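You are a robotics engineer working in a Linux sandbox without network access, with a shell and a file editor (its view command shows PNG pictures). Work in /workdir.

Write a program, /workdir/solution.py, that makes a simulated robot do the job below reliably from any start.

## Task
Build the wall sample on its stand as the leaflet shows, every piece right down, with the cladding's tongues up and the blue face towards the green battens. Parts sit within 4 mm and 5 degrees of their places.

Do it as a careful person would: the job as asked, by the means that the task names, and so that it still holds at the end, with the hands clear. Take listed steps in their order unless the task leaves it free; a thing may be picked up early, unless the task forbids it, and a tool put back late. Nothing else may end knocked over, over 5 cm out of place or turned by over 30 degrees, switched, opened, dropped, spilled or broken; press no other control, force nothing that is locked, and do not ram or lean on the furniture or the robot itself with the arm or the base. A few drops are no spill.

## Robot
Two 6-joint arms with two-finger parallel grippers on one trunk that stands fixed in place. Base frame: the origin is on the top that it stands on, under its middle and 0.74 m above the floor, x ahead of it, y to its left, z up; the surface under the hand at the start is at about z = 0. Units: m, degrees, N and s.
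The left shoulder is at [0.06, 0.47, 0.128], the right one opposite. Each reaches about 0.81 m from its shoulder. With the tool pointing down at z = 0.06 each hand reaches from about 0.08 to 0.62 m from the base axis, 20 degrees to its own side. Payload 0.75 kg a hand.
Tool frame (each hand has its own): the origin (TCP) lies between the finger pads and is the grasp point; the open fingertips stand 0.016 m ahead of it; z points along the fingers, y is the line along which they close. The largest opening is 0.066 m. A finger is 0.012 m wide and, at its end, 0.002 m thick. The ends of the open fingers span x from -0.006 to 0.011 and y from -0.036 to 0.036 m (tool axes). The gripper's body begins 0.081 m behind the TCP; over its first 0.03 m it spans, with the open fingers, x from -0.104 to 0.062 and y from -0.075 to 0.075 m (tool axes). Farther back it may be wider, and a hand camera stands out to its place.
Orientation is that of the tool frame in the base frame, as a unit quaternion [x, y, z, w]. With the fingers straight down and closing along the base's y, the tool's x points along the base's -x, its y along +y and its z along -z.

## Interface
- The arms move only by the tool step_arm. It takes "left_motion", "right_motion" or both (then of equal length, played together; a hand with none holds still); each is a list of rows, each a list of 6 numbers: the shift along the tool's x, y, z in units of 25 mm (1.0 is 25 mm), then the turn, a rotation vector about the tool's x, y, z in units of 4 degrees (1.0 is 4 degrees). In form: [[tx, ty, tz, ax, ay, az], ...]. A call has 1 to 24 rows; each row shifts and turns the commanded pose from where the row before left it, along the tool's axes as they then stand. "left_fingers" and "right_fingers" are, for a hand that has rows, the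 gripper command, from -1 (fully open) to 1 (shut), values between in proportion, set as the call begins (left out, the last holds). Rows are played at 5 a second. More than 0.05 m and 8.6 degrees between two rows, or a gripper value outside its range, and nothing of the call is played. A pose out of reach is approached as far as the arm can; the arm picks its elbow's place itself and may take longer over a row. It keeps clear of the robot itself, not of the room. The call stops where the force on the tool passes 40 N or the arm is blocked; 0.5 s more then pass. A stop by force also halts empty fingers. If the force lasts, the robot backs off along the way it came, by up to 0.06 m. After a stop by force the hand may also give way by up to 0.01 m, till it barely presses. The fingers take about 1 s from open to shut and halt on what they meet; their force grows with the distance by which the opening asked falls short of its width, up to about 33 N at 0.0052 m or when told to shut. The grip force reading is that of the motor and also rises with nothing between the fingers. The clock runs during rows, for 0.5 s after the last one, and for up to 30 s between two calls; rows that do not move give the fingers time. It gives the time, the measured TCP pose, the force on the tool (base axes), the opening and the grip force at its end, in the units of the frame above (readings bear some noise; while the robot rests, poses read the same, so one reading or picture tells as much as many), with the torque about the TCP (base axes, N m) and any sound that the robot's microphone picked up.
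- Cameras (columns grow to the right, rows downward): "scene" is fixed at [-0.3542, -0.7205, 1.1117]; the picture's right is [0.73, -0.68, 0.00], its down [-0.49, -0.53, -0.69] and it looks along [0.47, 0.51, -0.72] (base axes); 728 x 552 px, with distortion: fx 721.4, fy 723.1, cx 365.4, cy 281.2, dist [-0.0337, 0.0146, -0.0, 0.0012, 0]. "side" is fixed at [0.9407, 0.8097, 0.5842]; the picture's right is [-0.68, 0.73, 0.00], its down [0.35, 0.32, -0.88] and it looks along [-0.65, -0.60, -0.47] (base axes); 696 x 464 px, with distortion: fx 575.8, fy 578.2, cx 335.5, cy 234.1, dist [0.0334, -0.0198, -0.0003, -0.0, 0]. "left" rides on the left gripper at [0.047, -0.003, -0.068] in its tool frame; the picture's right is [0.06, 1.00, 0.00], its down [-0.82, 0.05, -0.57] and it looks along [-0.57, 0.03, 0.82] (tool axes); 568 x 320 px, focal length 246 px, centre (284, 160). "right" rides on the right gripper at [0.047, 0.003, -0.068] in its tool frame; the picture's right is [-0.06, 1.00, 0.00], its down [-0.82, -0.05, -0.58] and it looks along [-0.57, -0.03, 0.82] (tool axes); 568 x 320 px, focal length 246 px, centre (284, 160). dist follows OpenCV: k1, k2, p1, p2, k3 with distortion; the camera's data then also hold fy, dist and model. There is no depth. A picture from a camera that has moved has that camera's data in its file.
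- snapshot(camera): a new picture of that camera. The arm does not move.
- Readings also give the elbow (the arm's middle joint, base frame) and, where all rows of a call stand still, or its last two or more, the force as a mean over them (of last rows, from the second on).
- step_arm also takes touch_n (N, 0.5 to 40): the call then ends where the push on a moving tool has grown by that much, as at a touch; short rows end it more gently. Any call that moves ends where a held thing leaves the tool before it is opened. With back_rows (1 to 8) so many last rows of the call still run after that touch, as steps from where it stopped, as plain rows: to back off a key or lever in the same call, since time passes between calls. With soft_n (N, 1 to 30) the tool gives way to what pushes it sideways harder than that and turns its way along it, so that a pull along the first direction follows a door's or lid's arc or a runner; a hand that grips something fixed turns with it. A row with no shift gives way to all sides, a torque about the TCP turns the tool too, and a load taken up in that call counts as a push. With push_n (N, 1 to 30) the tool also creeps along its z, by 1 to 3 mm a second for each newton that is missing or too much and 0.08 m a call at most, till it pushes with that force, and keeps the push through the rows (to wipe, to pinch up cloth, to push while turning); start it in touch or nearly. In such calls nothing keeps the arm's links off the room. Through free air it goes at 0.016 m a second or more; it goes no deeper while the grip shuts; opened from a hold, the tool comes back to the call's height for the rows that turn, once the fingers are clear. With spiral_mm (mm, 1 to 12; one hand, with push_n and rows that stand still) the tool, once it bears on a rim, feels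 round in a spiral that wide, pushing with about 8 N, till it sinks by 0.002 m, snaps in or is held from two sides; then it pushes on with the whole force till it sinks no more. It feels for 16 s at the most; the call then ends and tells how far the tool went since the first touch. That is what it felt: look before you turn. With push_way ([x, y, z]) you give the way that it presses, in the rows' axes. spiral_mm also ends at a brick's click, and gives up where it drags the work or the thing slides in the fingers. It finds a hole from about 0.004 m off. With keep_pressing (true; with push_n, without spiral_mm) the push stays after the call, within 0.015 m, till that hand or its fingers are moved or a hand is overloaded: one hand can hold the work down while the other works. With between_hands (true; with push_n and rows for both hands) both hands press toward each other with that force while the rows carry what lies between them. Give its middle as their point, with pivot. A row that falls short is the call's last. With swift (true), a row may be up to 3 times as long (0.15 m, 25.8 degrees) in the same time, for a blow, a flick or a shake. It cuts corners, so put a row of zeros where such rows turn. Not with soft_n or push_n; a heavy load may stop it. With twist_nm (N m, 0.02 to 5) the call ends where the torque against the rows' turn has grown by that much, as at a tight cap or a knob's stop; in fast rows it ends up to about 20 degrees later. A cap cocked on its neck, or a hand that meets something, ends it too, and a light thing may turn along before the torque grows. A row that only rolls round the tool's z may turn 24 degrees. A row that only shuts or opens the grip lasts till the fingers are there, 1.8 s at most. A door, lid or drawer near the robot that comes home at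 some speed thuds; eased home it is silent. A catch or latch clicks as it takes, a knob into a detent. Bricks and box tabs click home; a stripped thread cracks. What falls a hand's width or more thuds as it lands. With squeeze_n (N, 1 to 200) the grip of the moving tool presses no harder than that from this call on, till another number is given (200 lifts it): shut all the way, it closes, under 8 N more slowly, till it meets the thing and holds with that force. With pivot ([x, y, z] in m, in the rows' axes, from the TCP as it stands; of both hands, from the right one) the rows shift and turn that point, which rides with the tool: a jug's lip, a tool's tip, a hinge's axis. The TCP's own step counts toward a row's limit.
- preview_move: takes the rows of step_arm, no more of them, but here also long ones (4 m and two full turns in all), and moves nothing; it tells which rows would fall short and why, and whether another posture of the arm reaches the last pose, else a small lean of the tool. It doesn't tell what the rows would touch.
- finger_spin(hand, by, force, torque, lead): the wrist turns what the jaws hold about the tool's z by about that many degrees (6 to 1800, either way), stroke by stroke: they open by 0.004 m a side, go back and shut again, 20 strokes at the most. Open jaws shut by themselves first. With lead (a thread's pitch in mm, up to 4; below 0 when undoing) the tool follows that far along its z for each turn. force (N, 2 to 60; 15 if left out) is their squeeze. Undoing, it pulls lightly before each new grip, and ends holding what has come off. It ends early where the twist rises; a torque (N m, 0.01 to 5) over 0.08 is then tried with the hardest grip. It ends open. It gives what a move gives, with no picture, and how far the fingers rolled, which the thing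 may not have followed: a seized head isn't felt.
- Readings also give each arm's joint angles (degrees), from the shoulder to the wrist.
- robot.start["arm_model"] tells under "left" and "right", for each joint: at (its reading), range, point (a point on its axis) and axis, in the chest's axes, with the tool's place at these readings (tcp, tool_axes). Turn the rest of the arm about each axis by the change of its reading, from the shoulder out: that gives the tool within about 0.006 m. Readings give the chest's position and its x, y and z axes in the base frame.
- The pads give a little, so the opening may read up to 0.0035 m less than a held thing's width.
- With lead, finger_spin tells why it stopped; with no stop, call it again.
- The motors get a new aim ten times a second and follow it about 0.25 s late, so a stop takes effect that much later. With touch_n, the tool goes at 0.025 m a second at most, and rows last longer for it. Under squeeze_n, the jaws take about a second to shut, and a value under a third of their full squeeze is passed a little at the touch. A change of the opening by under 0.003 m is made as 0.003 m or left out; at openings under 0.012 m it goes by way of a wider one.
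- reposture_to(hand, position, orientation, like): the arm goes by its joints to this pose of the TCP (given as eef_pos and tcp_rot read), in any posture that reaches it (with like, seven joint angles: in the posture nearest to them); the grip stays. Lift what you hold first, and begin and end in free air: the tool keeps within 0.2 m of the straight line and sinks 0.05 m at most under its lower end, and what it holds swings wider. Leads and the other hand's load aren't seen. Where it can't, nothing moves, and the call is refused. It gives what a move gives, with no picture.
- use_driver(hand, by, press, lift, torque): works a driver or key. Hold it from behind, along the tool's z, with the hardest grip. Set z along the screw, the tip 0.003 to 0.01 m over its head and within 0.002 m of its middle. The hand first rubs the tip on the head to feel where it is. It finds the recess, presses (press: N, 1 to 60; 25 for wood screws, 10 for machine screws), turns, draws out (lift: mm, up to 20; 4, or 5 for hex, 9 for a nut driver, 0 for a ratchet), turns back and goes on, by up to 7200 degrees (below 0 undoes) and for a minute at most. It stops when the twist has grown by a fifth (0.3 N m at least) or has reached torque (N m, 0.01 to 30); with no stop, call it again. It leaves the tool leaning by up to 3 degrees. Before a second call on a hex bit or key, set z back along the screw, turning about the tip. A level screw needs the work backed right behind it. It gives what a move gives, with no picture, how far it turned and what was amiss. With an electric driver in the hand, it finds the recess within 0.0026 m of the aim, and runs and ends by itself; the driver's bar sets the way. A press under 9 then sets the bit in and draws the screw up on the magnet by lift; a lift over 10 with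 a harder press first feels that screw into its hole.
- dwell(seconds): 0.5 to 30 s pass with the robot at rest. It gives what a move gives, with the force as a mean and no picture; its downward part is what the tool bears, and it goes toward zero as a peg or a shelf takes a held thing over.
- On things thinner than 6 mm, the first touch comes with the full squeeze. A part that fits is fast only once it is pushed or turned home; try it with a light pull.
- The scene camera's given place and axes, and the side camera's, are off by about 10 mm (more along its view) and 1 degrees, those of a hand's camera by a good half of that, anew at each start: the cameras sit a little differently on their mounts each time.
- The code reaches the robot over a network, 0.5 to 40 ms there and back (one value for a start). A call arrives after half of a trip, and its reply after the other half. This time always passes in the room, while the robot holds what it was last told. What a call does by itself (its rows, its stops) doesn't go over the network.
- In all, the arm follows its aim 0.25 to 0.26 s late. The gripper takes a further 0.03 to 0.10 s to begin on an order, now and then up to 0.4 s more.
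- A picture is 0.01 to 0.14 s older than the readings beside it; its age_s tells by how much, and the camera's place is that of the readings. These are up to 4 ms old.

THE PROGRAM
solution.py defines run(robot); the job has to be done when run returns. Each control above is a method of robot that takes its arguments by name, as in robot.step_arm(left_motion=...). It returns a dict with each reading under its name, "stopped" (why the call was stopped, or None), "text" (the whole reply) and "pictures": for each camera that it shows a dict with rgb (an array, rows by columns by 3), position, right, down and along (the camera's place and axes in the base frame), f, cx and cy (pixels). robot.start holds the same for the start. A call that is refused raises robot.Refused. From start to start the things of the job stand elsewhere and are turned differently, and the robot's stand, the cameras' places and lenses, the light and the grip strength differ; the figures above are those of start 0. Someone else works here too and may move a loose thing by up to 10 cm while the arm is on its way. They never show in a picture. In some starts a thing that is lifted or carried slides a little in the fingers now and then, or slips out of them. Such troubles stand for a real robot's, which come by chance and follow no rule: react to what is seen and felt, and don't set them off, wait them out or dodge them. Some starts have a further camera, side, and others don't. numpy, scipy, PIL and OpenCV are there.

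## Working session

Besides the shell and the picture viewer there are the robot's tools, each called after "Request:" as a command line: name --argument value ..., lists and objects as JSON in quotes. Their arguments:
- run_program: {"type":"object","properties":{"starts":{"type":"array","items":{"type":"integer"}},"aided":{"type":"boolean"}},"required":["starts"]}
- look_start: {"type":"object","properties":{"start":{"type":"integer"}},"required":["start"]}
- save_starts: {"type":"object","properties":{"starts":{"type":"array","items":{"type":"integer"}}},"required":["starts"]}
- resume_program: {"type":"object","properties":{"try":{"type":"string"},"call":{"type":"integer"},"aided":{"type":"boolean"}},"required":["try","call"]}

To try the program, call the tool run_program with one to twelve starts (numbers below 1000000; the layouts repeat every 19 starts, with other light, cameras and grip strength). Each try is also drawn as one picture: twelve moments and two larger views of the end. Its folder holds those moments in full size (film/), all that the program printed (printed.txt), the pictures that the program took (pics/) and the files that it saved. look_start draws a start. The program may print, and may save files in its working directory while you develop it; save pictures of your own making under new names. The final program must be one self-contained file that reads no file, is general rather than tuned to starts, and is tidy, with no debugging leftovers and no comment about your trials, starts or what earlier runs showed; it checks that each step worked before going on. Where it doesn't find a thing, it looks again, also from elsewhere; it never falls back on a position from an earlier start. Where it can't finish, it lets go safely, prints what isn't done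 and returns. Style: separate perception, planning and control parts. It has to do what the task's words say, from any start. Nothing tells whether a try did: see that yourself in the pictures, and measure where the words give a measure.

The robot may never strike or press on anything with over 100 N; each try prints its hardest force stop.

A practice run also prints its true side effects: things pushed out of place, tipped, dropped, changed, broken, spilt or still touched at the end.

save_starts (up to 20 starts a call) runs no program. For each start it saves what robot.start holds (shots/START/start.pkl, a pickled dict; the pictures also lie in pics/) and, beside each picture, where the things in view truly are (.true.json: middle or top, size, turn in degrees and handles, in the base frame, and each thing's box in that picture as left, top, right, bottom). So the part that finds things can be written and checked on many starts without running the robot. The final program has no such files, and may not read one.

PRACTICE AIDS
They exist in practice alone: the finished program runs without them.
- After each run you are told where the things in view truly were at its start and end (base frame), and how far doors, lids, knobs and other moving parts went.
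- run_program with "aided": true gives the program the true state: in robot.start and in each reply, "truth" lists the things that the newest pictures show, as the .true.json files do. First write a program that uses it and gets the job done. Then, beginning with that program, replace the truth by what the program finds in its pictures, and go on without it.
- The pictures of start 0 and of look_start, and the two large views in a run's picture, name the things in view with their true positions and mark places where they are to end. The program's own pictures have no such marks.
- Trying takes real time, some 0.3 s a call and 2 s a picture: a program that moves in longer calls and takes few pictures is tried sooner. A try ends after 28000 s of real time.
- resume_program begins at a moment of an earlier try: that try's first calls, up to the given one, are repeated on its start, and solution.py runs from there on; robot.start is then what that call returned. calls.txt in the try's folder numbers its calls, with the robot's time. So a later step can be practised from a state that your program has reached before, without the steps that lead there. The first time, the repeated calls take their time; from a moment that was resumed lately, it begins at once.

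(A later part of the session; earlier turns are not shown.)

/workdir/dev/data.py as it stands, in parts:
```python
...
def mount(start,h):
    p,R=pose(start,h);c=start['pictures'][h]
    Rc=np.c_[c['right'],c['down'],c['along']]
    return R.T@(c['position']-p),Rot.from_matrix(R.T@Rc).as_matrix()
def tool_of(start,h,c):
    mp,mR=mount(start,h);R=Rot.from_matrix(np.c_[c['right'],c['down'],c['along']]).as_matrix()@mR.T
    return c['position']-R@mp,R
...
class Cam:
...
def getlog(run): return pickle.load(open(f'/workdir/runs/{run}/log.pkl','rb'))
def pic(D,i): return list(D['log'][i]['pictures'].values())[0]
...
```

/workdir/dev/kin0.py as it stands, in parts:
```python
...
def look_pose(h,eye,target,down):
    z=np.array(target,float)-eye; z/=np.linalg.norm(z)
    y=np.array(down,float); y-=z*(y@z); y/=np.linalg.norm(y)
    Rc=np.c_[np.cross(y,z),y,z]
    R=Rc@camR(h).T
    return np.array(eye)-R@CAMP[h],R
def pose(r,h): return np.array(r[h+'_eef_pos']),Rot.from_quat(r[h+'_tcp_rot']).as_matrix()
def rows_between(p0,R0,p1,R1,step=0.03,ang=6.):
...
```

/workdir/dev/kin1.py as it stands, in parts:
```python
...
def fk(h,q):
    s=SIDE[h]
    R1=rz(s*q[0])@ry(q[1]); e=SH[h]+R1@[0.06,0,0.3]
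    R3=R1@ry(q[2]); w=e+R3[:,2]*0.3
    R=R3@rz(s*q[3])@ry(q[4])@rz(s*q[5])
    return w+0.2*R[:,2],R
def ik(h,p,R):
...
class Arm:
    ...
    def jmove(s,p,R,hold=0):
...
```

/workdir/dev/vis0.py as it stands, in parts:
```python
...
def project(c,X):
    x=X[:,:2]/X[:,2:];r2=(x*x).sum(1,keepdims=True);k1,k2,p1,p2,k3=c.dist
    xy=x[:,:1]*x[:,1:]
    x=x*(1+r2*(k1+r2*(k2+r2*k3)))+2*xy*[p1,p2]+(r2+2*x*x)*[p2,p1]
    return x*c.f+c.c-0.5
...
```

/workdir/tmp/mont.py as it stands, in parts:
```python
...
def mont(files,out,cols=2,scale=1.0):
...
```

```bash
cd /workdir; cat tmp/armfit.py tmp/ba.py tmp/mont.py solution.py; ls start0/pics; cat shots/0/pics/000_scene.true.json | head -60
```

```text
import sys;sys.path[:0]=['dev','tmp']
from data import *
from scipy.optimize import least_squares
np.set_printoptions(suppress=True,linewidth=200,precision=2)
DIMf,runs=pickle.load(open('tmp/ba.pkl','rb'))
def frames(h,q):
    s=SIDE[h];R0=rz(s*q[0]);R1=R0@ry(q[1]);e=SH[h]+R1@[0.06,0,0.3];R2=R1@ry(q[2]);w=e+R2[:,2]*.3;R3=R2@rz(s*q[3]);R4=R3@ry(q[4]);R5=R4@rz(s*q[5])
    return [(SH[h],s*R0[:,2]),(SH[h],R1[:,1]),(e,R2[:,1]),(e,s*R3[:,2]),(w,R4[:,1]),(w,s*R5[:,2])],e,w,R5
def tau(h,q):
    F,e,w,R=frames(h,q)
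    M=[(1,0.79,SH[h]+(e-SH[h])*.68),(2,.32,e+(w-e)*.35),(3,.41,e+(w-e)*.67),(4,.115,w+R[:,2]*.047),(5,.59,w+R@[-.015,0,.11])]
    return np.array([sum(m*np.cross(c-o,[0,0,-9.81])@a for k,m,c in M if k>=j) for j,(o,a) in enumerate(F)])
for run,TB,C in runs:
    D=getlog(run)
    for h in ('left','right'):
        mp,mR=mount(D['start'],h);V=[]
        for i,(p,R) in C.items():
            if h in D['log'][i]['pictures']:
                q=ik(h,*tool_of(D['start'],h,pic(D,i)));V.append((q,tau(h,q),p,R))
        if len(V)<10: continue
        for mode in (0,1,2):
            def res(x):
                r=[]
                for q,t,p,R in V:
                    pp,RR=fk(h,q+np.radians(x[:6]+(mode>0)*x[12:18]*t+(mode>1)*x[18:24]*np.tanh(t/.05)))
                    pc=pp+RR@(mp+x[6:9]/1e3);Rc=RR@Rot.from_rotvec(np.radians(x[9:12])).as_matrix()@mR
                    r+=[(pc-p)*1e3,np.degrees(Rot.from_matrix(Rc@R.T).as_rotvec())*4]
                return np.r_[np.ravel(r),x[:6]/3,x[6:9]/6,x[9:12]/.7,x[12:18]/3,x[18:]/2]
            s=least_squares(res,np.zeros(24),loss='soft_l1');x=s.x;r=s.fun[:-24].reshape(-1,6)
            print(run,h,mode,len(V),'rms mm',r[:,:3].std(0),'deg',r[:,3:].std(0)/4);print('   off',x[:6],'mount',x[6:12],'flex',x[12:18],'lash',x[18:])
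import sys;sys.path[:0]=['dev','tmp']
from vis0 import *
from mont import mont
DIM.update(rx0=-95,rx1=95,ry0=-32,ry1=220,rz=24,sz=122)
names=[k for k in DIM];KINDS=['sample stand','tenoned stud','insulation block','treated batten','top plate','cladding board','fibre board piece','strand board piece','plasterboard piece','rack']
dE={}
for k in KINDS:
    E0=shape(k,DIM)[1];dE[k]=np.stack([shape(k,{**DIM,n:DIM[n]+1})[1]-E0 for n in names],-1)
runs=[]
for run in ('005_start8','005_start13'):
    D=getlog(run);TB=truth_bodies(D['truth']);C=pickle.load(open(f'tmp/cams_{run}.pkl','rb'));cams=[]
    for i,(p,R,w,n) in C.items():
        if n<100: continue
        c=Cam(pic(D,i));c.p,c.R=p,R;c.i=i
        c.img=cv2.GaussianBlur(c.rgb.astype(np.float32)/255,(0,0),0.5);c.m=fingermask(c.rgb) if c.rgb.shape[0]==320 else np.zeros(c.rgb.shape[:2],bool);cams.append(c)
    runs.append((run,TB,cams,np.zeros((len(TB),3))))
nd=len(names)+1;bias=0
D0=dict(DIM)
for it,w in enumerate((2.5,2,1.5,1.2,1,.8,.8,.7)):
    SH_={k:shape(k,DIM) for k in KINDS}
    n=nd+sum(3*len(r[1])+6*len(r[2]) for r in runs);H=np.zeros((n,n));b=np.zeros(n);o=nd;tot=[];stats={}
    for i,k in enumerate(names):
        pr=1/0.05**2 if k in('bx','by','zc','fz','az','ly','py','cy') else 1/10**2
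        H[i,i]+=pr;b[i]+=pr*(D0[k]-DIM[k])
    for run,TB,cams,acc in runs:
        bodies=[(*SH_[nm],R,t) for nm,R,t in TB];no=3*len(TB)
        pr=np.tile(1/np.array([.0003,.0003,.005])**2,len(TB));ii=np.arange(o,o+no);H[ii,ii]+=pr;b[ii]-=pr*acc.ravel()
        for ci,c in enumerate(cams):
            S=samples(c,bodies,c.m);pos,conf,sg=profiles(c.img,S,6);y,ww,j=assoc(pos,conf,w);sg=sg[np.arange(len(j)),j]
            y=y+bias*sg;ww=ww*(S['gap']>3)
            N=len(y);J=np.zeros((N,nd+no+6));J[:,-6:]=camJ(c,S);J[:,nd-1]=-sg
            for k,(nm,R,t) in enumerate(TB):
                m=S['k']==k;g=S['g'][m];s=S['s'][m,None,None];d=dE[nm][S['e'][m]]
                J[m,:nd-1]=np.einsum('ni,nip->np',g@R,d[:,0]*(1-s)+d[:,1]*s)
                J[m,nd+3*k:nd+3*k+3]=np.c_[g[:,:2],np.cross(S['P'][m]-t,g)[:,2]]
                if nm=='sample stand':
                    for e,yy,w_,gg in zip(S['e'][m],y[m],ww[m],np.linalg.norm(g,axis=1)): 
                        if w_>.1: stats.setdefault(e,[]).append(yy)
            idx=np.r_[np.arange(nd),np.arange(o,o+no),o+no+6*ci+np.arange(6)]
            H[np.ix_(idx,idx)]+=J.T@(J*ww[:,None])/.25;b[idx]+=J.T@(ww*y)/.25;tot.append(np.c_[y,ww])
        o+=no+6*len(cams)
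    H[np.diag_indices(n)]+=1e-3
    x=np.linalg.solve(H,b);o=nd;bias+=x[nd-1]
    for i,k in enumerate(names): DIM[k]+=x[i]
    for run,TB,cams,acc in runs:
        for k,B in enumerate(TB):
            d=x[o:o+3];o+=3;acc[k]+=d;B[2]=B[2]+[d[0],d[1],0];B[1]=RZ(d[2])@B[1]
        for c in cams: move(c,x[o:o+6]);o+=6
    t=np.concatenate(tot);print(it,'rms',np.sqrt((t[:,0]**2*t[:,1]).sum()/t[:,1].sum()).round(3),t[:,1].mean().round(3),'bias',round(bias,3))
print({k:round(float(v),1) for k,v in DIM.items()})
E=shape('sample stand',DIM)[1]
print([(int(e),len(v),round(float(np.std(v)),2)) for e,v in sorted(stats.items()) if len(v)>60])
pickle.dump((DIM,[(r[0],r[1],{c.i:(c.p,c.R) for c in r[2]}) for r in runs]),open('tmp/ba.pkl','wb'))
import sys,cv2,numpy as np
def mont(files,out,cols=2,scale=1.0):
    ims=[cv2.imread(f) if isinstance(f,str) else f for f in files]
    h=max(i.shape[0] for i in ims);w=max(i.shape[1] for i in ims)
    rows=(len(ims)+cols-1)//cols
    M=np.zeros((rows*h,cols*w,3),np.uint8)
    for k,i in enumerate(ims):
        M[k//cols*h:k//cols*h+i.shape[0],k%cols*w:k%cols*w+i.shape[1]]=i
    if scale!=1: M=cv2.resize(M,None,fx=scale,fy=scale,interpolation=cv2.INTER_CUBIC if scale>1 else cv2.INTER_AREA)
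    cv2.imwrite(out,M)
if __name__=='__main__':
    mont(sys.argv[4:],sys.argv[1],int(sys.argv[2]),float(sys.argv[3]))
import sys,re; sys.path.insert(0,'/workdir/dev')
from collect import *
def run(robot):
  for h in ('left','right'):
    A=Arm(robot,h)
    A.jmove(*fk(h,ik(h,A.p,A.R)+np.radians([0,-12,0,0,0,0])))
    A.jmove(*fk(h,np.radians([0,-20,85,0,110,0])))
    for sg in (1,-1):
        rows=[];p,R=A.p,A.R
        for a in np.arange(1,24)*7*sg:
            pp,RR=fk(h,np.radians([a,-20,85,0,110,0]));rows+=rows_between(p,R,pp,RR,10,1000);p,R=pp,RR
        print(robot.preview_move(**{h+'_motion':rows})['text'])
    for a in (70,80,90,100,110,125,140,160,0,-70,-80,-100,-120,-150,0):
        q=np.radians([a,-25,95,0,110,0]);p,R=fk(h,q)
        try:
            r=robot.reposture_to(hand=h,position=list(map(float,p)),orientation=list(map(float,Rot.from_matrix(R).as_quat())))
            print(h,a,r[h+'_joint angles'],r['stopped'])
        except robot.Refused as e: print(h,a,e)
000_left.json
000_left.png
000_right.json
000_right.png
000_scene.json
000_scene.png
000_side.json
000_side.png
{"time_s": 0.0, "things": [{"name": "sample stand", "centre": [0.201, 0.095, 0.079], "size": [0.23, 0.2, 0.158], "yaw": 174.0, "tilt": 0, "foot_top_z": [0.0, 0.158], "box": [210, 252, 359, 374]}, {"name": "plasterboard piece", "centre": [0.285, 0.37, 0.066], "size": [0.012, 0.152, 0.12], "yaw": -90.0, "tilt": 0, "foot_top_z": [0.006, 0.126], "box": [201, 197, 220, 241]}, {"name": "strand board piece", "centre": [0.285, 0.42, 0.085], "size": [0.015, 0.152, 0.157], "yaw": -90.0, "tilt": 8, "foot_top_z": [0.006, 0.163], "box": [188, 151, 250, 229]}, {"name": "fibre board piece", "centre": [0.285, 0.31, 0.092], "size": [0.022, 0.152, 0.172], "yaw": -90.0, "tilt": 0, "foot_top_z": [0.006, 0.178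], "box": [213, 165, 283, 254]}, {"name": "treated batten", "centre": [0.218, 0.622, 0.013], "size": [0.025, 0.038, 0.158], "yaw": -132.0, "tilt": 90, "foot_top_z": [0.0, 0.025], "box": [140, 167, 169, 215]}, {"name": "tenoned stud", "centre": [0.357, -0.105, 0.074], "size": [0.058, 0.045, 0.148], "yaw": 32.0, "tilt": 0, "foot_top_z": [0.0, 0.148], "box": [393, 274, 424, 343]}, {"name": "treated batten", "centre": [0.333, 0.554, 0.079], "size": [0.025, 0.038, 0.158], "yaw": 23.0, "tilt": 0, "foot_top_z": [0.0, 0.158], "box": [190, 128, 216, 175]}, {"name": "tenoned stud", "centre": [0.425, -0.188, 0.074], "size": [0.058, 0.045, 0.148], "yaw": -4.0, "tilt": 0, "foot_top_z": [0.0, 0.148], "box": [442, 280, 486, 349]}, {"name": "insulation block", "centre": [0.566, -0.269, 0.06], "size": [0.058, 0.061, 0.119], "yaw": 7.0, "tilt": 0, "foot_top_z": [0.0, 0.119], "box": [515, 267, 563, 328]}, {"name": "top plate", "centre": [0.206, -0.324, 0.015], "size": [0.058, 0.152, 0.03], "yaw": -170.0, "tilt": 0, "foot_top_z": [0.0, 0.03], "box": [392, 401, 483, 467]}, {"name": "cladding board", "centre": [0.219, -0.143, 0.023], "size": [0.019, 0.152, 0.046], "yaw": -2.0, "tilt": 0, "foot_top_z": [0.0, 0.046], "box": [341, 340, 403, 406]}, {"name": "cladding board", "centre": [0.438, 0.11, 0.023], "size": [0.019, 0.152, 0.046], "yaw": 78.0, "tilt": 0, "foot_top_z": [0.0, 0.046], "box": [331, 230, 395, 271]}, {"name": "cladding board", "centre": [0.431, -0.017, 0.023], "size": [0.019, 0.152, 0.046], "yaw": -79.0, "tilt": 0, "foot_top_z": [0.0, 0.046], "box": [378, 254, 426, 311]}]}
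```

View /workdir/start0/pics/000_scene.png

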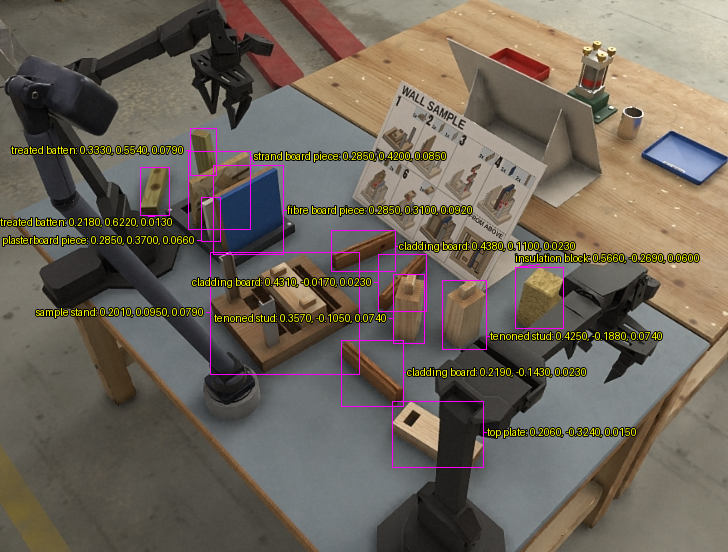

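View /workdir/start0/pics/000_side.png

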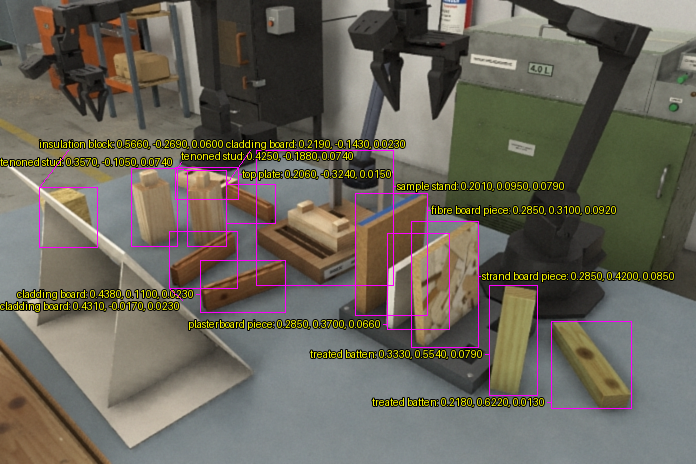

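```bash
cd /workdir; sed -i 's/q=ik(h,\*tool_of(D\[.start.\],h,pic(D,i)));V.append((q,tau(h,q),p,R))/q=ik(h,*tool_of(D["start"],h,pic(D,i)))\n                if q is not None: V.append((q,tau(h,q),p,R))/' tmp/armfit.py; python3 tmp/armfit.py
```

```text
005_start8 left 0 23 rms mm [1.29 0.7  0.57] deg [0.18 0.16 0.07]
   off [ 1.63  0.2  -0.48 -4.03 -0.3   2.11] mount [-4.2  -1.54 -4.47  0.27 -0.36 -0.08] flex [0. 0. 0. 0. 0. 0.] lash [0. 0. 0. 0. 0. 0.]
005_start8 left 1 23 rms mm [1.38 0.7  0.5 ] deg [0.18 0.12 0.07]
   off [ 1.64  0.22 -1.51 -4.03 -0.25  2.11] mount [-4.23 -1.49 -4.42  0.24 -0.35 -0.08] flex [ 0.   -0.    0.31  0.43 -0.85 -0.3 ] lash [0. 0. 0. 0. 0. 0.]
005_start8 left 2 23 rms mm [1.37 0.68 0.5 ] deg [0.17 0.12 0.07]
   off [ 1.64  0.15 -1.21 -4.03 -0.24  2.13] mount [-4.24 -1.49 -4.36  0.24 -0.35 -0.08] flex [-0.   -0.    0.37  0.51 -0.72 -0.11] lash [-0.    0.07 -0.51 -0.02 -0.02 -1.13]
005_start8 right 0 31 rms mm [1.24 2.49 1.76] deg [0.19 0.25 0.1 ]
   off [ 0.06 -1.08  1.24  1.96 -2.7  -0.24] mount [ 4.67 -3.85 -0.74  0.23  0.21  0.03] flex [0. 0. 0. 0. 0. 0.] lash [0. 0. 0. 0. 0. 0.]
005_start8 right 1 31 rms mm [1.2  2.38 1.69] deg [0.19 0.2  0.08]
   off [ 0.05 -1.13 -0.77  1.97 -2.55 -0.25] mount [ 4.62 -3.82 -0.04  0.26  0.15  0.02] flex [ 0.    0.    0.62  0.93 -0.8  -0.19] lash [0. 0. 0. 0. 0. 0.]
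005_start8 right 2 31 rms mm [1.22 2.36 1.67] deg [0.17 0.2  0.08]
   off [ 0.04 -0.8  -0.46  1.98 -2.52 -0.26] mount [ 4.61 -3.8   0.06  0.26  0.15  0.02] flex [ 0.    0.    0.58  0.29 -0.25 -0.01] lash [-0.   -0.35 -0.2   0.12 -0.12 -0.06]
005_start13 left 0 24 rms mm [0.55 0.84 0.6 ] deg [0.08 0.06 0.07]
   off [-0.34  0.54 -0.66  0.12  1.36  1.81] mount [ 5.79 -1.67 -0.8  -0.5   0.79 -0.07] flex [0. 0. 0. 0. 0. 0.] lash [0. 0. 0. 0. 0. 0.]
005_start13 left 1 24 rms mm [0.47 0.79 0.44] deg [0.09 0.07 0.07]
   off [-0.33  0.72 -1.13  0.09  1.34  1.83] mount [ 5.71 -1.75 -0.74 -0.5   0.81 -0.07] flex [ 0.   -0.04  0.14 -0.53  0.23  0.69] lash [0. 0. 0. 0. 0. 0.]
005_start13 left 2 24 rms mm [0.47 0.77 0.44] deg [0.09 0.07 0.07]
   off [-0.33  0.49 -0.75  0.08  1.35  1.85] mount [ 5.73 -1.72 -0.73 -0.51  0.81 -0.07] flex [-0.   -0.04  0.12 -0.92  0.48  0.01] lash [ 0.    0.22 -0.33  0.07 -0.05  0.17]
```

```bash
cd /workdir; python3 - <<'E'
import json,glob
for s in range(19):
    T={}
    for f in glob.glob(f'shots/{s}/pics/*.true.json'):
        for t in json.load(open(f))['things']: T[(t['name'],tuple(t['centre']))]=t
    if not T: continue
    print(s,' | '.join(f"{t['name'].split()[0][:4] if not t['name'].startswith('t') else t['name'].split()[1][:4]} {t['centre'][0]*1000:.0f},{t['centre'][1]*1000:.0f} {t['yaw']:.0f}"+(f" T{t['tilt']} z{t['centre'][2]*1000:.0f}" if t['tilt'] else '') for k,t in sorted(T.items()) if not t['name'].startswith(('plaster','strand'))))
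E
```

```text
0 clad 219,-143 -2 | clad 431,-17 -79 | clad 438,110 78 | fibr 285,310 -90 | insu 566,-269 7 | samp 201,95 174 | stud 357,-105 32 | stud 425,-188 -4 | plat 206,-324 -170 | batt 218,622 -132 T90 z13 | batt 333,554 23
1 clad 141,-233 88 | clad 215,-467 177 | clad 320,-229 -107 | fibr 285,110 -90 | insu 484,-487 119 | leaf 641,-88 -89 | samp 208,-45 87 | stud 388,-15 -126 | stud 448,-207 -57 | plat 331,-417 171 | batt 105,263 -5 T90 z19 | batt 314,434 -127
2 clad 194,-143 -80 | clad 199,-29 -102 | clad 377,-118 -173 | fibr 285,310 -90 | insu 466,-174 -141 | samp 270,135 168 | stud 336,-264 89 | stud 448,66 107 | plat 89,-284 47 | batt 181,578 36 | batt 299,591 32
3 clad 74,-245 -51 | clad 259,-156 -61 | clad 401,-44 171 | fibr 285,210 -90 | insu 518,-423 142 | leaf 618,52 -88 | samp 242,25 -93 | stud 392,-276 -118 | stud 427,-184 90 | plat 269,-328 31 | batt 338,477 90 T79 z28 | batt 476,257 22
4 clad 322,-338 -92 | clad 348,-456 -16 | clad 349,-279 -82 | fibr 285,110 -90 | insu 124,-274 -116 | leaf 662,-63 -91 | samp 233,-78 -105 | stud 492,-184 -62 | stud 507,-349 -66 | plat 219,-528 -10 | batt 240,295 -90 | batt 508,227 56
5 clad 192,-143 -85 | clad 225,-53 -90 | clad 321,-98 -86 | fibr 285,310 -90 | insu 516,-186 -86 | leaf 612,161 -104 | samp 232,126 -71 | stud 417,-23 93 | stud 423,157 177 | plat 186,-285 -152 | batt 320,581 -38 | batt 505,443 -16
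6 clad 167,-32 -99 | clad 192,-199 161 | clad 463,113 155 | fibr 285,310 -90 | insu 175,-369 28 | samp 197,149 92 | stud 432,-202 173 | stud 539,-150 137 | plat 306,-175 17 | batt 243,554 -137 | batt 427,575 62
8 clad 245,-147 -95 | clad 256,-201 -82 | clad 469,-69 -179 | fibr 285,210 -90 | insu 547,-332 141 | leaf 619,20 -94 | samp 320,17 82 | stud 306,-353 163 | stud 388,-189 136 | plat 82,-287 -116 | batt 236,623 100 T90 z13 | batt 409,374 -1
9 clad 213,-488 -14 | clad 249,-160 -104 | clad 435,-316 81 | fibr 285,210 -90 | insu 359,-450 -32 | leaf 662,29 -90 | samp 253,17 -81 | stud 143,-295 121 | stud 491,44 16 | plat 445,-196 -66 | batt 301,528 -13 | batt 510,223 -79
10 clad 176,-288 77 | clad 260,-157 72 | clad 488,-185 -97 | fibr 285,210 -90 | insu 357,-388 -106 | leaf 655,77 -89 | samp 275,48 -83 | stud 480,-33 -29 | stud 494,116 -148 | plat 208,-429 -178 | batt 240,395 -90 | batt 456,230 156
11 clad 24,-285 -2 | clad 237,-246 -86 | clad 402,-291 133 | fibr 285,110 -90 | insu 286,-587 77 | leaf 644,39 -95 | samp 195,-86 -100 | stud 452,78 -168 | stud 611,-263 -138 | plat 272,-374 180 | batt 222,402 -146 | batt 457,348 -64
12 clad 256,-54 -9 | clad 433,94 32 | clad 502,-254 -170 | fibr 285,310 -90 | insu 310,-251 60 | samp 251,161 -94 | stud 406,-168 -89 | stud 479,-57 63 | plat 148,-208 -108 | batt 220,583 -37 | batt 470,486 -21
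13 clad 118,-116 180 | clad 171,-319 130 | clad 420,-569 97 | fibr 285,110 -90 | insu 448,-463 169 | leaf 655,-79 -90 | samp 314,-78 -90 | stud 237,-369 80 T90 z29 | stud 486,71 -6 | plat 393,-345 -63 | batt 93,346 -13 | batt 330,379 -166
14 clad 25,-207 5 | clad 234,-121 -72 | clad 322,-286 -167 | fibr 285,210 -90 | insu 465,-175 1 | leaf 641,89 -88 | samp 189,74 -4 | stud 362,-43 -171 | stud 506,-365 -99 | plat 290,-461 -129 | batt 7,339 120 | batt 330,395 -90
15 clad 164,-96 -103 | clad 172,-36 -90 | clad 216,-261 41 | fibr 285,310 -90 | insu 400,-355 1 | leaf 623,246 -78 | samp 287,142 91 | stud 387,-127 80 | stud 475,-153 56 | plat 79,-275 -10 | batt 193,581 -104 | batt 434,475 77
16 clad 240,-251 -96 | clad 249,-195 -97 | clad 411,-271 -167 | fibr 285,160 -90 | insu 304,-319 -82 | leaf 651,-159 -91 | samp 196,-22 -76 | stud 105,-272 51 | stud 473,-72 9 | plat 279,-455 147 | batt 175,327 4 | batt 420,330 -19
17 clad 154,-77 -68 | clad 341,-163 -72 | clad 501,-153 180 | fibr 285,310 -90 | insu 371,-275 -47 | samp 328,149 -157 | stud 86,-168 111 | stud 375,-63 83 | plat 192,-293 135 | batt 307,624 68 | batt 485,522 19
18 clad 357,-332 78 | clad 416,-5 177 | clad 479,-295 -8 | fibr 285,110 -90 | insu 334,-421 112 | samp 214,-58 -7 | stud 235,-409 -176 | stud 255,-230 90 | plat 230,-590 -29 | batt 108,323 -104 | batt 460,286 -119
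```

```bash
cd /workdir
python3 - <<'E'
import sys;sys.path[:0]=['dev','tmp']
from mont import mont
import cv2
ims=[cv2.resize(cv2.imread(f'shots/{s}/pics/000_side.png'),(348,232),interpolation=cv2.INTER_AREA) for s in range(19) if s!=7]
mont(ims,'tmp/a.png',5)
E
```

```text
(no output)
```

View /workdir/tmp/a.png

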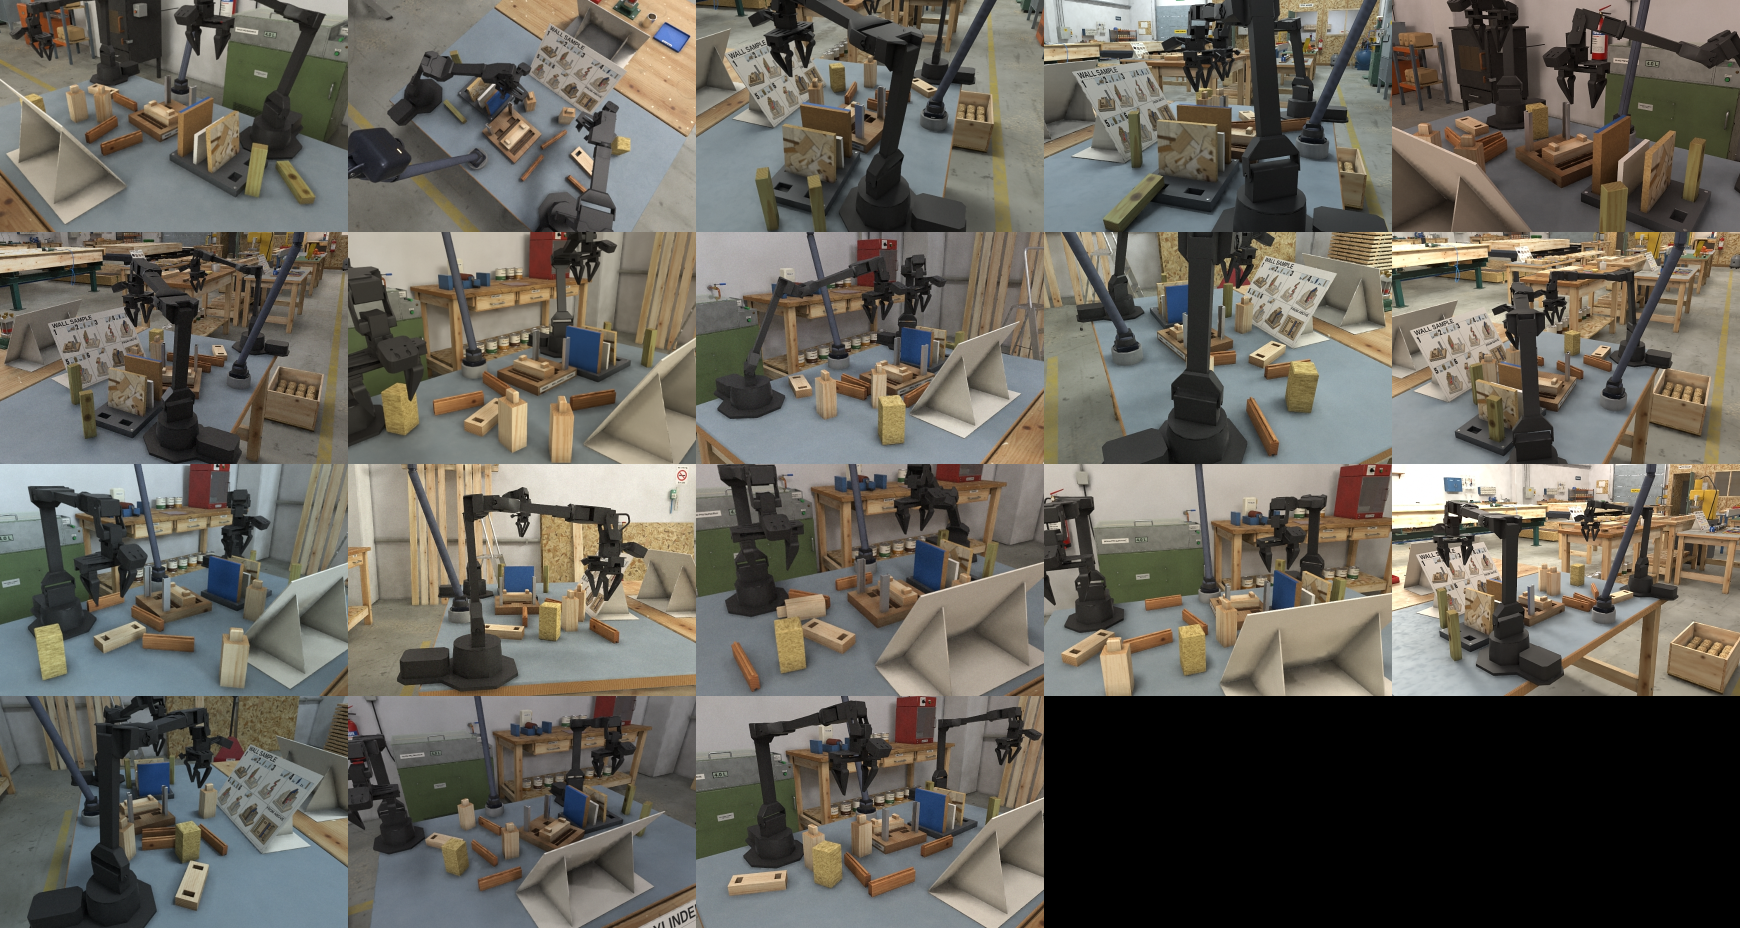

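```bash
cd /workdir; cat > tmp/fing.py <<'E'
import sys;sys.path[:0]=['dev','tmp']
from vis0 import *
from mont import mont
ims=[]
for run,h,i,m in (('005_start8','left',27,[-4.2,-1.54,-4.47,0.27,-0.36,-0.08]),('005_start8','right',59,[4.67,-3.85,-0.74,0.23,0.21,0.03]),('005_start13','left',26,[5.79,-1.67,-0.8,-0.5,0.79,-0.07])):
    D=getlog(run);mp,mR=mount(D['start'],h)
    for j,w in ((i+1,0.033),(i+4,0.066)):
        c=Cam(pic(D,j));c.p=mp+np.array(m[:3])/1e3;c.R=Rot.from_rotvec(np.radians(m[3:])).as_matrix()@mR
        o=cv2.resize((255*(c.rgb[...,::-1]/255.)**.55).astype(np.uint8),None,fx=2,fy=2,interpolation=cv2.INTER_CUBIC)
        for s in(1,-1):
            P=np.array([[x,s*w/2,z] for z in(0.016,0,-0.016) for x in(-.006,.006)])
            for u in project(c,(P-c.p)@c.R): cv2.circle(o,tuple(((u+.5)*2).astype(int)),3,(0,0,255),1)
        ims.append(o[200:,200:940])
mont(ims,'tmp/a.png',2)
E
python3 tmp/fing.py
```

```text
(no output)
```

View /workdir/tmp/a.png

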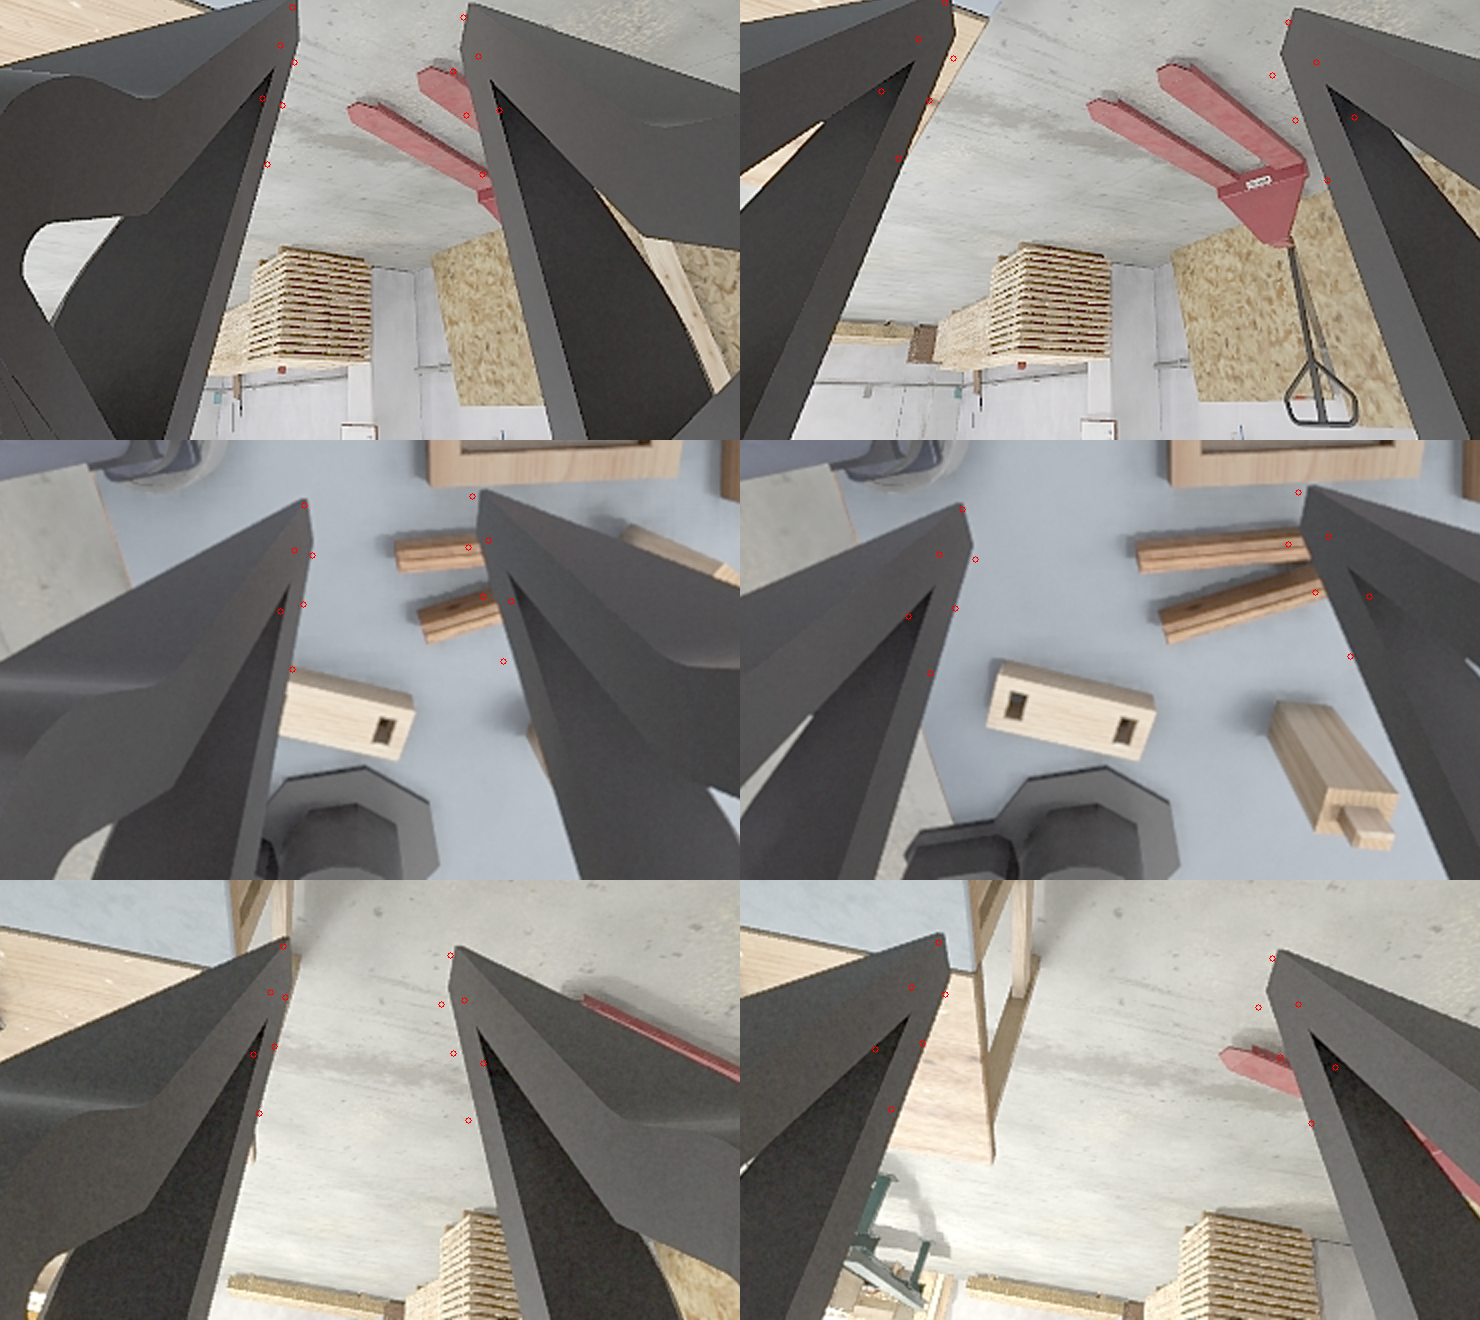

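```bash
cd /workdir
cat > solution.py <<'E'
import sys,re; sys.path.insert(0,'/workdir/dev')
from collect import *
def qstep(A,qs,hold=0):
    rows=[]
    for q in qs:
        pp,RR=fk(A.h,q);rows+=rows_between(A.p,A.R,pp,RR,0.045,8);A.p,A.R=pp,RR
    A.r=A.robot.step_arm(**{A.h+'_motion':rows+[[0.]*6]*hold});return ik(A.h,*pose(A.r,A.h))
def run(robot):
  out={'start':robot.start,'pics':[],'tri':[]};AA={}
  for h in ('left','right'):
    A=AA[h]=Arm(robot,h)
    A.jmove(*fk(h,ik(h,A.p,A.R)+np.radians([0,-12,0,0,0,0])))
    A.jmove(*fk(h,np.radians([0,-20,85,0,110,0])))
    q0=np.radians([10,0,80,15,90,10]);A.jmove(*fk(h,q0))
    for a in [2,0,-.5,-1,-1.5,-2,-2.2,-2.4,-2,-1.6,-1.3,-1,-.7,-.4,0,.2,.4,.6,1,2,0,-2,0,2]:
        qc=q0+np.radians(a)*np.array([1,1,-1,1,1,1]);qm=qstep(A,[qc],1);out['tri'].append((h,qc,qm,A.r[h+'_joint angles']))
        if h=='left': print(a,np.degrees(qm-q0).round(2),np.degrees(qm-qc).round(2))
    A.jmove(*fk(h,np.radians([0,-20,85,0,110,0])))
  print(A.r['right_eef_pos'],A.r['right_tcp_rot'],A.r['text'])
  L,Rr=AA['left'],AA['right']
  eye=np.array([0.33,-0.12,0.42])
  p,R=look_pose('right',eye,eye+[0,1,0.25],[0,0,1]);Rr.jmove(p,R,hold=2)
  for q5 in (-150,-60,30,120):
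    q=ik('left',np.array([.33,.16,.35]),DOWN);q[5]=np.radians(q5);L.jmove(*fk('left',q),hold=2)
    out['pics'].append((L.r,robot.snapshot(camera='right')))
  out['pics'].append((L.r,robot.snapshot(camera='scene')))
  if 'side' in robot.start['pictures']: out['pics'].append((L.r,robot.snapshot(camera='side')))
  pickle.dump(out,open('log.pkl','wb'))
E
```

```text
(no output)
```

Request:
run_program --starts '[8]' --aided true

```text
start 8: the program ran to its end; ended at 103 s after 72 calls; force stops 0; side effects: none; picture: runs/009_start8/film.png
truly, at the start (base frame, m): sample stand middle [0.32, 0.017, 0.079], turned 82.0 degrees; plasterboard piece middle [0.285, 0.27, 0.066], turned -90.0 degrees; strand board piece middle [0.285, 0.33, 0.085], turned -90.0 degrees; fibre board piece middle [0.285, 0.21, 0.092], turned -90.0 degrees; treated batten middle [0.236, 0.623, 0.013], turned 100.0 degrees; tenoned stud middle [0.306, -0.353, 0.074], turned 163.0 degrees; treated batten middle [0.409, 0.374, 0.079], turned -1.0 degrees; tenoned stud middle [0.388, -0.189, 0.074], turned 136.0 degrees; insulation block middle [0.547, -0.332, 0.06], turned 141.0 degrees; top plate middle [0.082, -0.287, 0.015], turned -116.0 degrees; cladding board middle [0.245, -0.147, 0.023], turned -95.0 degrees; cladding board middle [0.256, -0.201, 0.023], turned -82.0 degrees; cladding board middle [0.469, -0.069, 0.023], turned -179.0 degrees; leaflet middle [0.619, 0.02, 0.133], turned -94.0 degrees
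truly, at the end (base frame, m): sample stand middle [0.32, 0.017, 0.079], turned 82.0 degrees; plasterboard piece middle [0.285, 0.27, 0.066], turned -90.0 degrees; strand board piece middle [0.285, 0.33, 0.085], turned -90.0 degrees; fibre board piece middle [0.285, 0.21, 0.092], turned -90.0 degrees; treated batten middle [0.236, 0.623, 0.013], turned 100.0 degrees; tenoned stud middle [0.306, -0.353, 0.074], turned 163.0 degrees; treated batten middle [0.409, 0.374, 0.079], turned -1.0 degrees; tenoned stud middle [0.388, -0.189, 0.074], turned 136.0 degrees; insulation block middle [0.547, -0.332, 0.06], turned 141.0 degrees; top plate middle [0.082, -0.287, 0.015], turned -116.0 degrees; cladding board middle [0.245, -0.147, 0.023], turned -95.0 degrees; cladding board middle [0.256, -0.201, 0.023], turned -82.0 degrees; cladding board middle [0.469, -0.069, 0.023], turned -179.0 degrees; leaflet middle [0.619, 0.02, 0.133], turned -94.0 degrees
0.51]
-1 [-1.41 -0.15  1.03 -0.21 -0.88 -1.15] [-0.41  0.85  0.03  0.79  0.12 -0.15]
-1.5 [-1.97 -0.79  1.52 -0.58 -1.43 -1.91] [-0.47  0.71  0.02  0.92  0.07 -0.41]
-2 [-2.64 -1.29  2.24 -0.76 -1.92 -2.44] [-0.64  0.71  0.24  1.24  0.08 -0.44]
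-2.2 [-2.76 -1.59  2.46 -0.9  -2.23 -2.71] [-0.56  0.61  0.26  1.3  -0.03 -0.51]
-2.4 [-2.78 -1.57  2.44 -1.25 -2.28 -2.76] [-0.38  0.83  0.04  1.15  0.12 -0.36]
-2 [-2.8  -1.6   2.46 -1.25 -2.28 -2.78] [-0.8   0.4   0.46  0.75 -0.28 -0.78]
-1.6 [-2.45 -1.53  2.35 -0.89 -1.71 -2.22] [-0.85  0.07  0.75  0.71 -0.11 -0.62]
-1.3 [-2.2  -1.5   2.14 -0.46 -1.44 -1.89] [-0.9  -0.2   0.84  0.84 -0.14 -0.59]
-1 [-2.01 -1.16  1.72 -0.19 -0.98 -1.72] [-1.01 -0.16  0.72  0.81  0.02 -0.72]
-0.7 [-1.52 -1.04  1.55 -0.16 -0.98 -1.11] [-0.82 -0.34  0.85  0.54 -0.28 -0.41]
-0.4 [-1.14 -0.83  1.4  -0.01 -0.64 -1.14] [-0.74 -0.43  1.    0.39 -0.24 -0.74]
0 [-0.84 -0.44  0.93  0.63 -0.08 -0.7 ] [-0.84 -0.44  0.93  0.63 -0.08 -0.7 ]
0.2 [-0.72 -0.15  0.64  0.73 -0.03 -0.46] [-0.92 -0.35  0.84  0.53 -0.23 -0.66]
0.4 [-0.38  0.11  0.34  0.87  0.27 -0.4 ] [-0.78 -0.29  0.74  0.47 -0.13 -0.8 ]
0.6 [-0.24  0.33  0.01  1.1   0.49  0.03] [-0.84 -0.27  0.61  0.5  -0.11 -0.57]
1 [ 0.03  0.63 -0.19  1.76  0.91  0.18] [-0.97 -0.37  0.81  0.76 -0.09 -0.82]
2 [ 1.35  1.63 -1.21  2.47  1.99  1.61] [-0.65 -0.37  0.79  0.47 -0.01 -0.39]
0 [-0.42  0.66 -0.01  1.11  0.21  0.  ] [-0.42  0.66 -0.01  1.11  0.21  0.  ]
-2 [-2.25 -1.19  1.7  -0.93 -1.64 -2.32] [-0.25  0.81 -0.3   1.07  0.36 -0.32]
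0 [-0.58 -0.24  0.42  0.63  0.37 -0.34] [-0.58 -0.24  0.42  0.63  0.37 -0.34]
2 [ 1.22  1.41 -1.16  2.67  1.96  1.3 ] [-0.78 -0.59  0.84  0.67 -0.04 -0.7 ]
[0.3059, -0.4703, 0.3549] [0.0, 0.999, 0.015, 0.044] t: 63.7
left_eef_pos: [0.3047, 0.4719, 0.357]
left_tcp_rot: [0.001, 0.999, -0.009, 0.042]
left_force: [2.9, -1.1, 1.6]
left_wrist_torque: [0.0, 0.0, 0.05]
left_gripper_width: 0.0659
left_grip_force: 0.1
left_joint angles: [-1.4, -19.6, 0.0, 84.9, 1.2, 110.0, -1.0]
left_elbow: [0.0161, 0.469, 0.431]
right_eef_pos: [0.3059, -0.4703, 0.3549]
right_tcp_rot: [0.0, 0.999, 0.015, 0.044]
right_force: [6.4, 1.1, 6.9]
right_wrist_torque: [0.08, -0.07, -0.12]
right_gripper_width: 0.0659
right_grip_force: 0.0
right_joint angles: [-1.5, -19.7, 0.0, 85.5, 1.9, 109.2, -0.8]
right_elbow: [0.015, -0.469, 0.4311]
right joints allow a turn about the tool's z of: [170.0, -170.0]
chest position: [-0.0001, 0.0, 0.1281]
chest axes: [[1.0, 0.0, 0.0], [0.0, 1.0, 0.0], [0.0, 0.0, 1.0]]
```

```bash
cd /workdir; cat > tmp/grip.py <<'E'
import sys;sys.path[:0]=['dev','tmp']
from vis0 import *
from mont import mont
D=getlog('009_start8');ims=[]
CAL={'left':([1.63,0.2,-0.48,-4.03,-0.3,2.11],[-4.2,-1.54,-4.47,0.27,-0.36,-0.08]),'right':([0.06,-1.08,1.24,1.96,-2.7,-0.24],[4.67,-3.85,-0.74,0.23,0.21,0.03])}
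mp,mR=mount(D['start'],'right')
for r,s in D['pics'][:4]:
    c=Cam(s['pictures']['right']);p,R=fk('right',ik('right',*tool_of(D['start'],'right',s['pictures']['right']))+np.radians(CAL['right'][0]));m=np.array(CAL['right'][1])
    c.p=p+R@(mp+m[:3]/1e3);c.R=R@Rot.from_rotvec(np.radians(m[3:])).as_matrix()@mR
    p,R=fk('left',ik('left',*pose(r,'left'))+np.radians(CAL['left'][0]))
    # orthographic rectification on the tool plane facing the camera
    v=R.T@(c.p-p);ax=1 if abs(v[0])>abs(v[1]) else 0
    a,z=np.meshgrid(np.arange(-130,130,.4),np.arange(-230,30,.4));P=np.zeros(a.shape+(3,));P[...,ax]=a/1e3;P[...,2]=z/1e3
    uv=project(c,(P.reshape(-1,3)@R.T+p-c.p)@c.R).reshape(a.shape+(2,)).astype(np.float32)
    o=cv2.remap((255*(c.rgb[...,::-1]/255.)**.6).astype(np.uint8),uv,None,cv2.INTER_CUBIC)
    for k in range(-120,130,20): X=int((k+130)/.4);o[::6,X]=(0,0,255);cv2.putText(o,str(k),(X-10,12),0,.35,(0,255,255))
    for k in range(-220,30,20): Y=int((k+230)/.4);o[Y,::6]=(0,0,255);cv2.putText(o,str(k),(2,Y),0,.35,(0,255,255))
    cv2.putText(o,'xy'[ax]+str((v*1e3).round()),(200,640),0,.5,(0,255,255));ims.append(o)
mont(ims,'tmp/a.png',2)
E
python3 tmp/grip.py
```

```text
(no output)
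```

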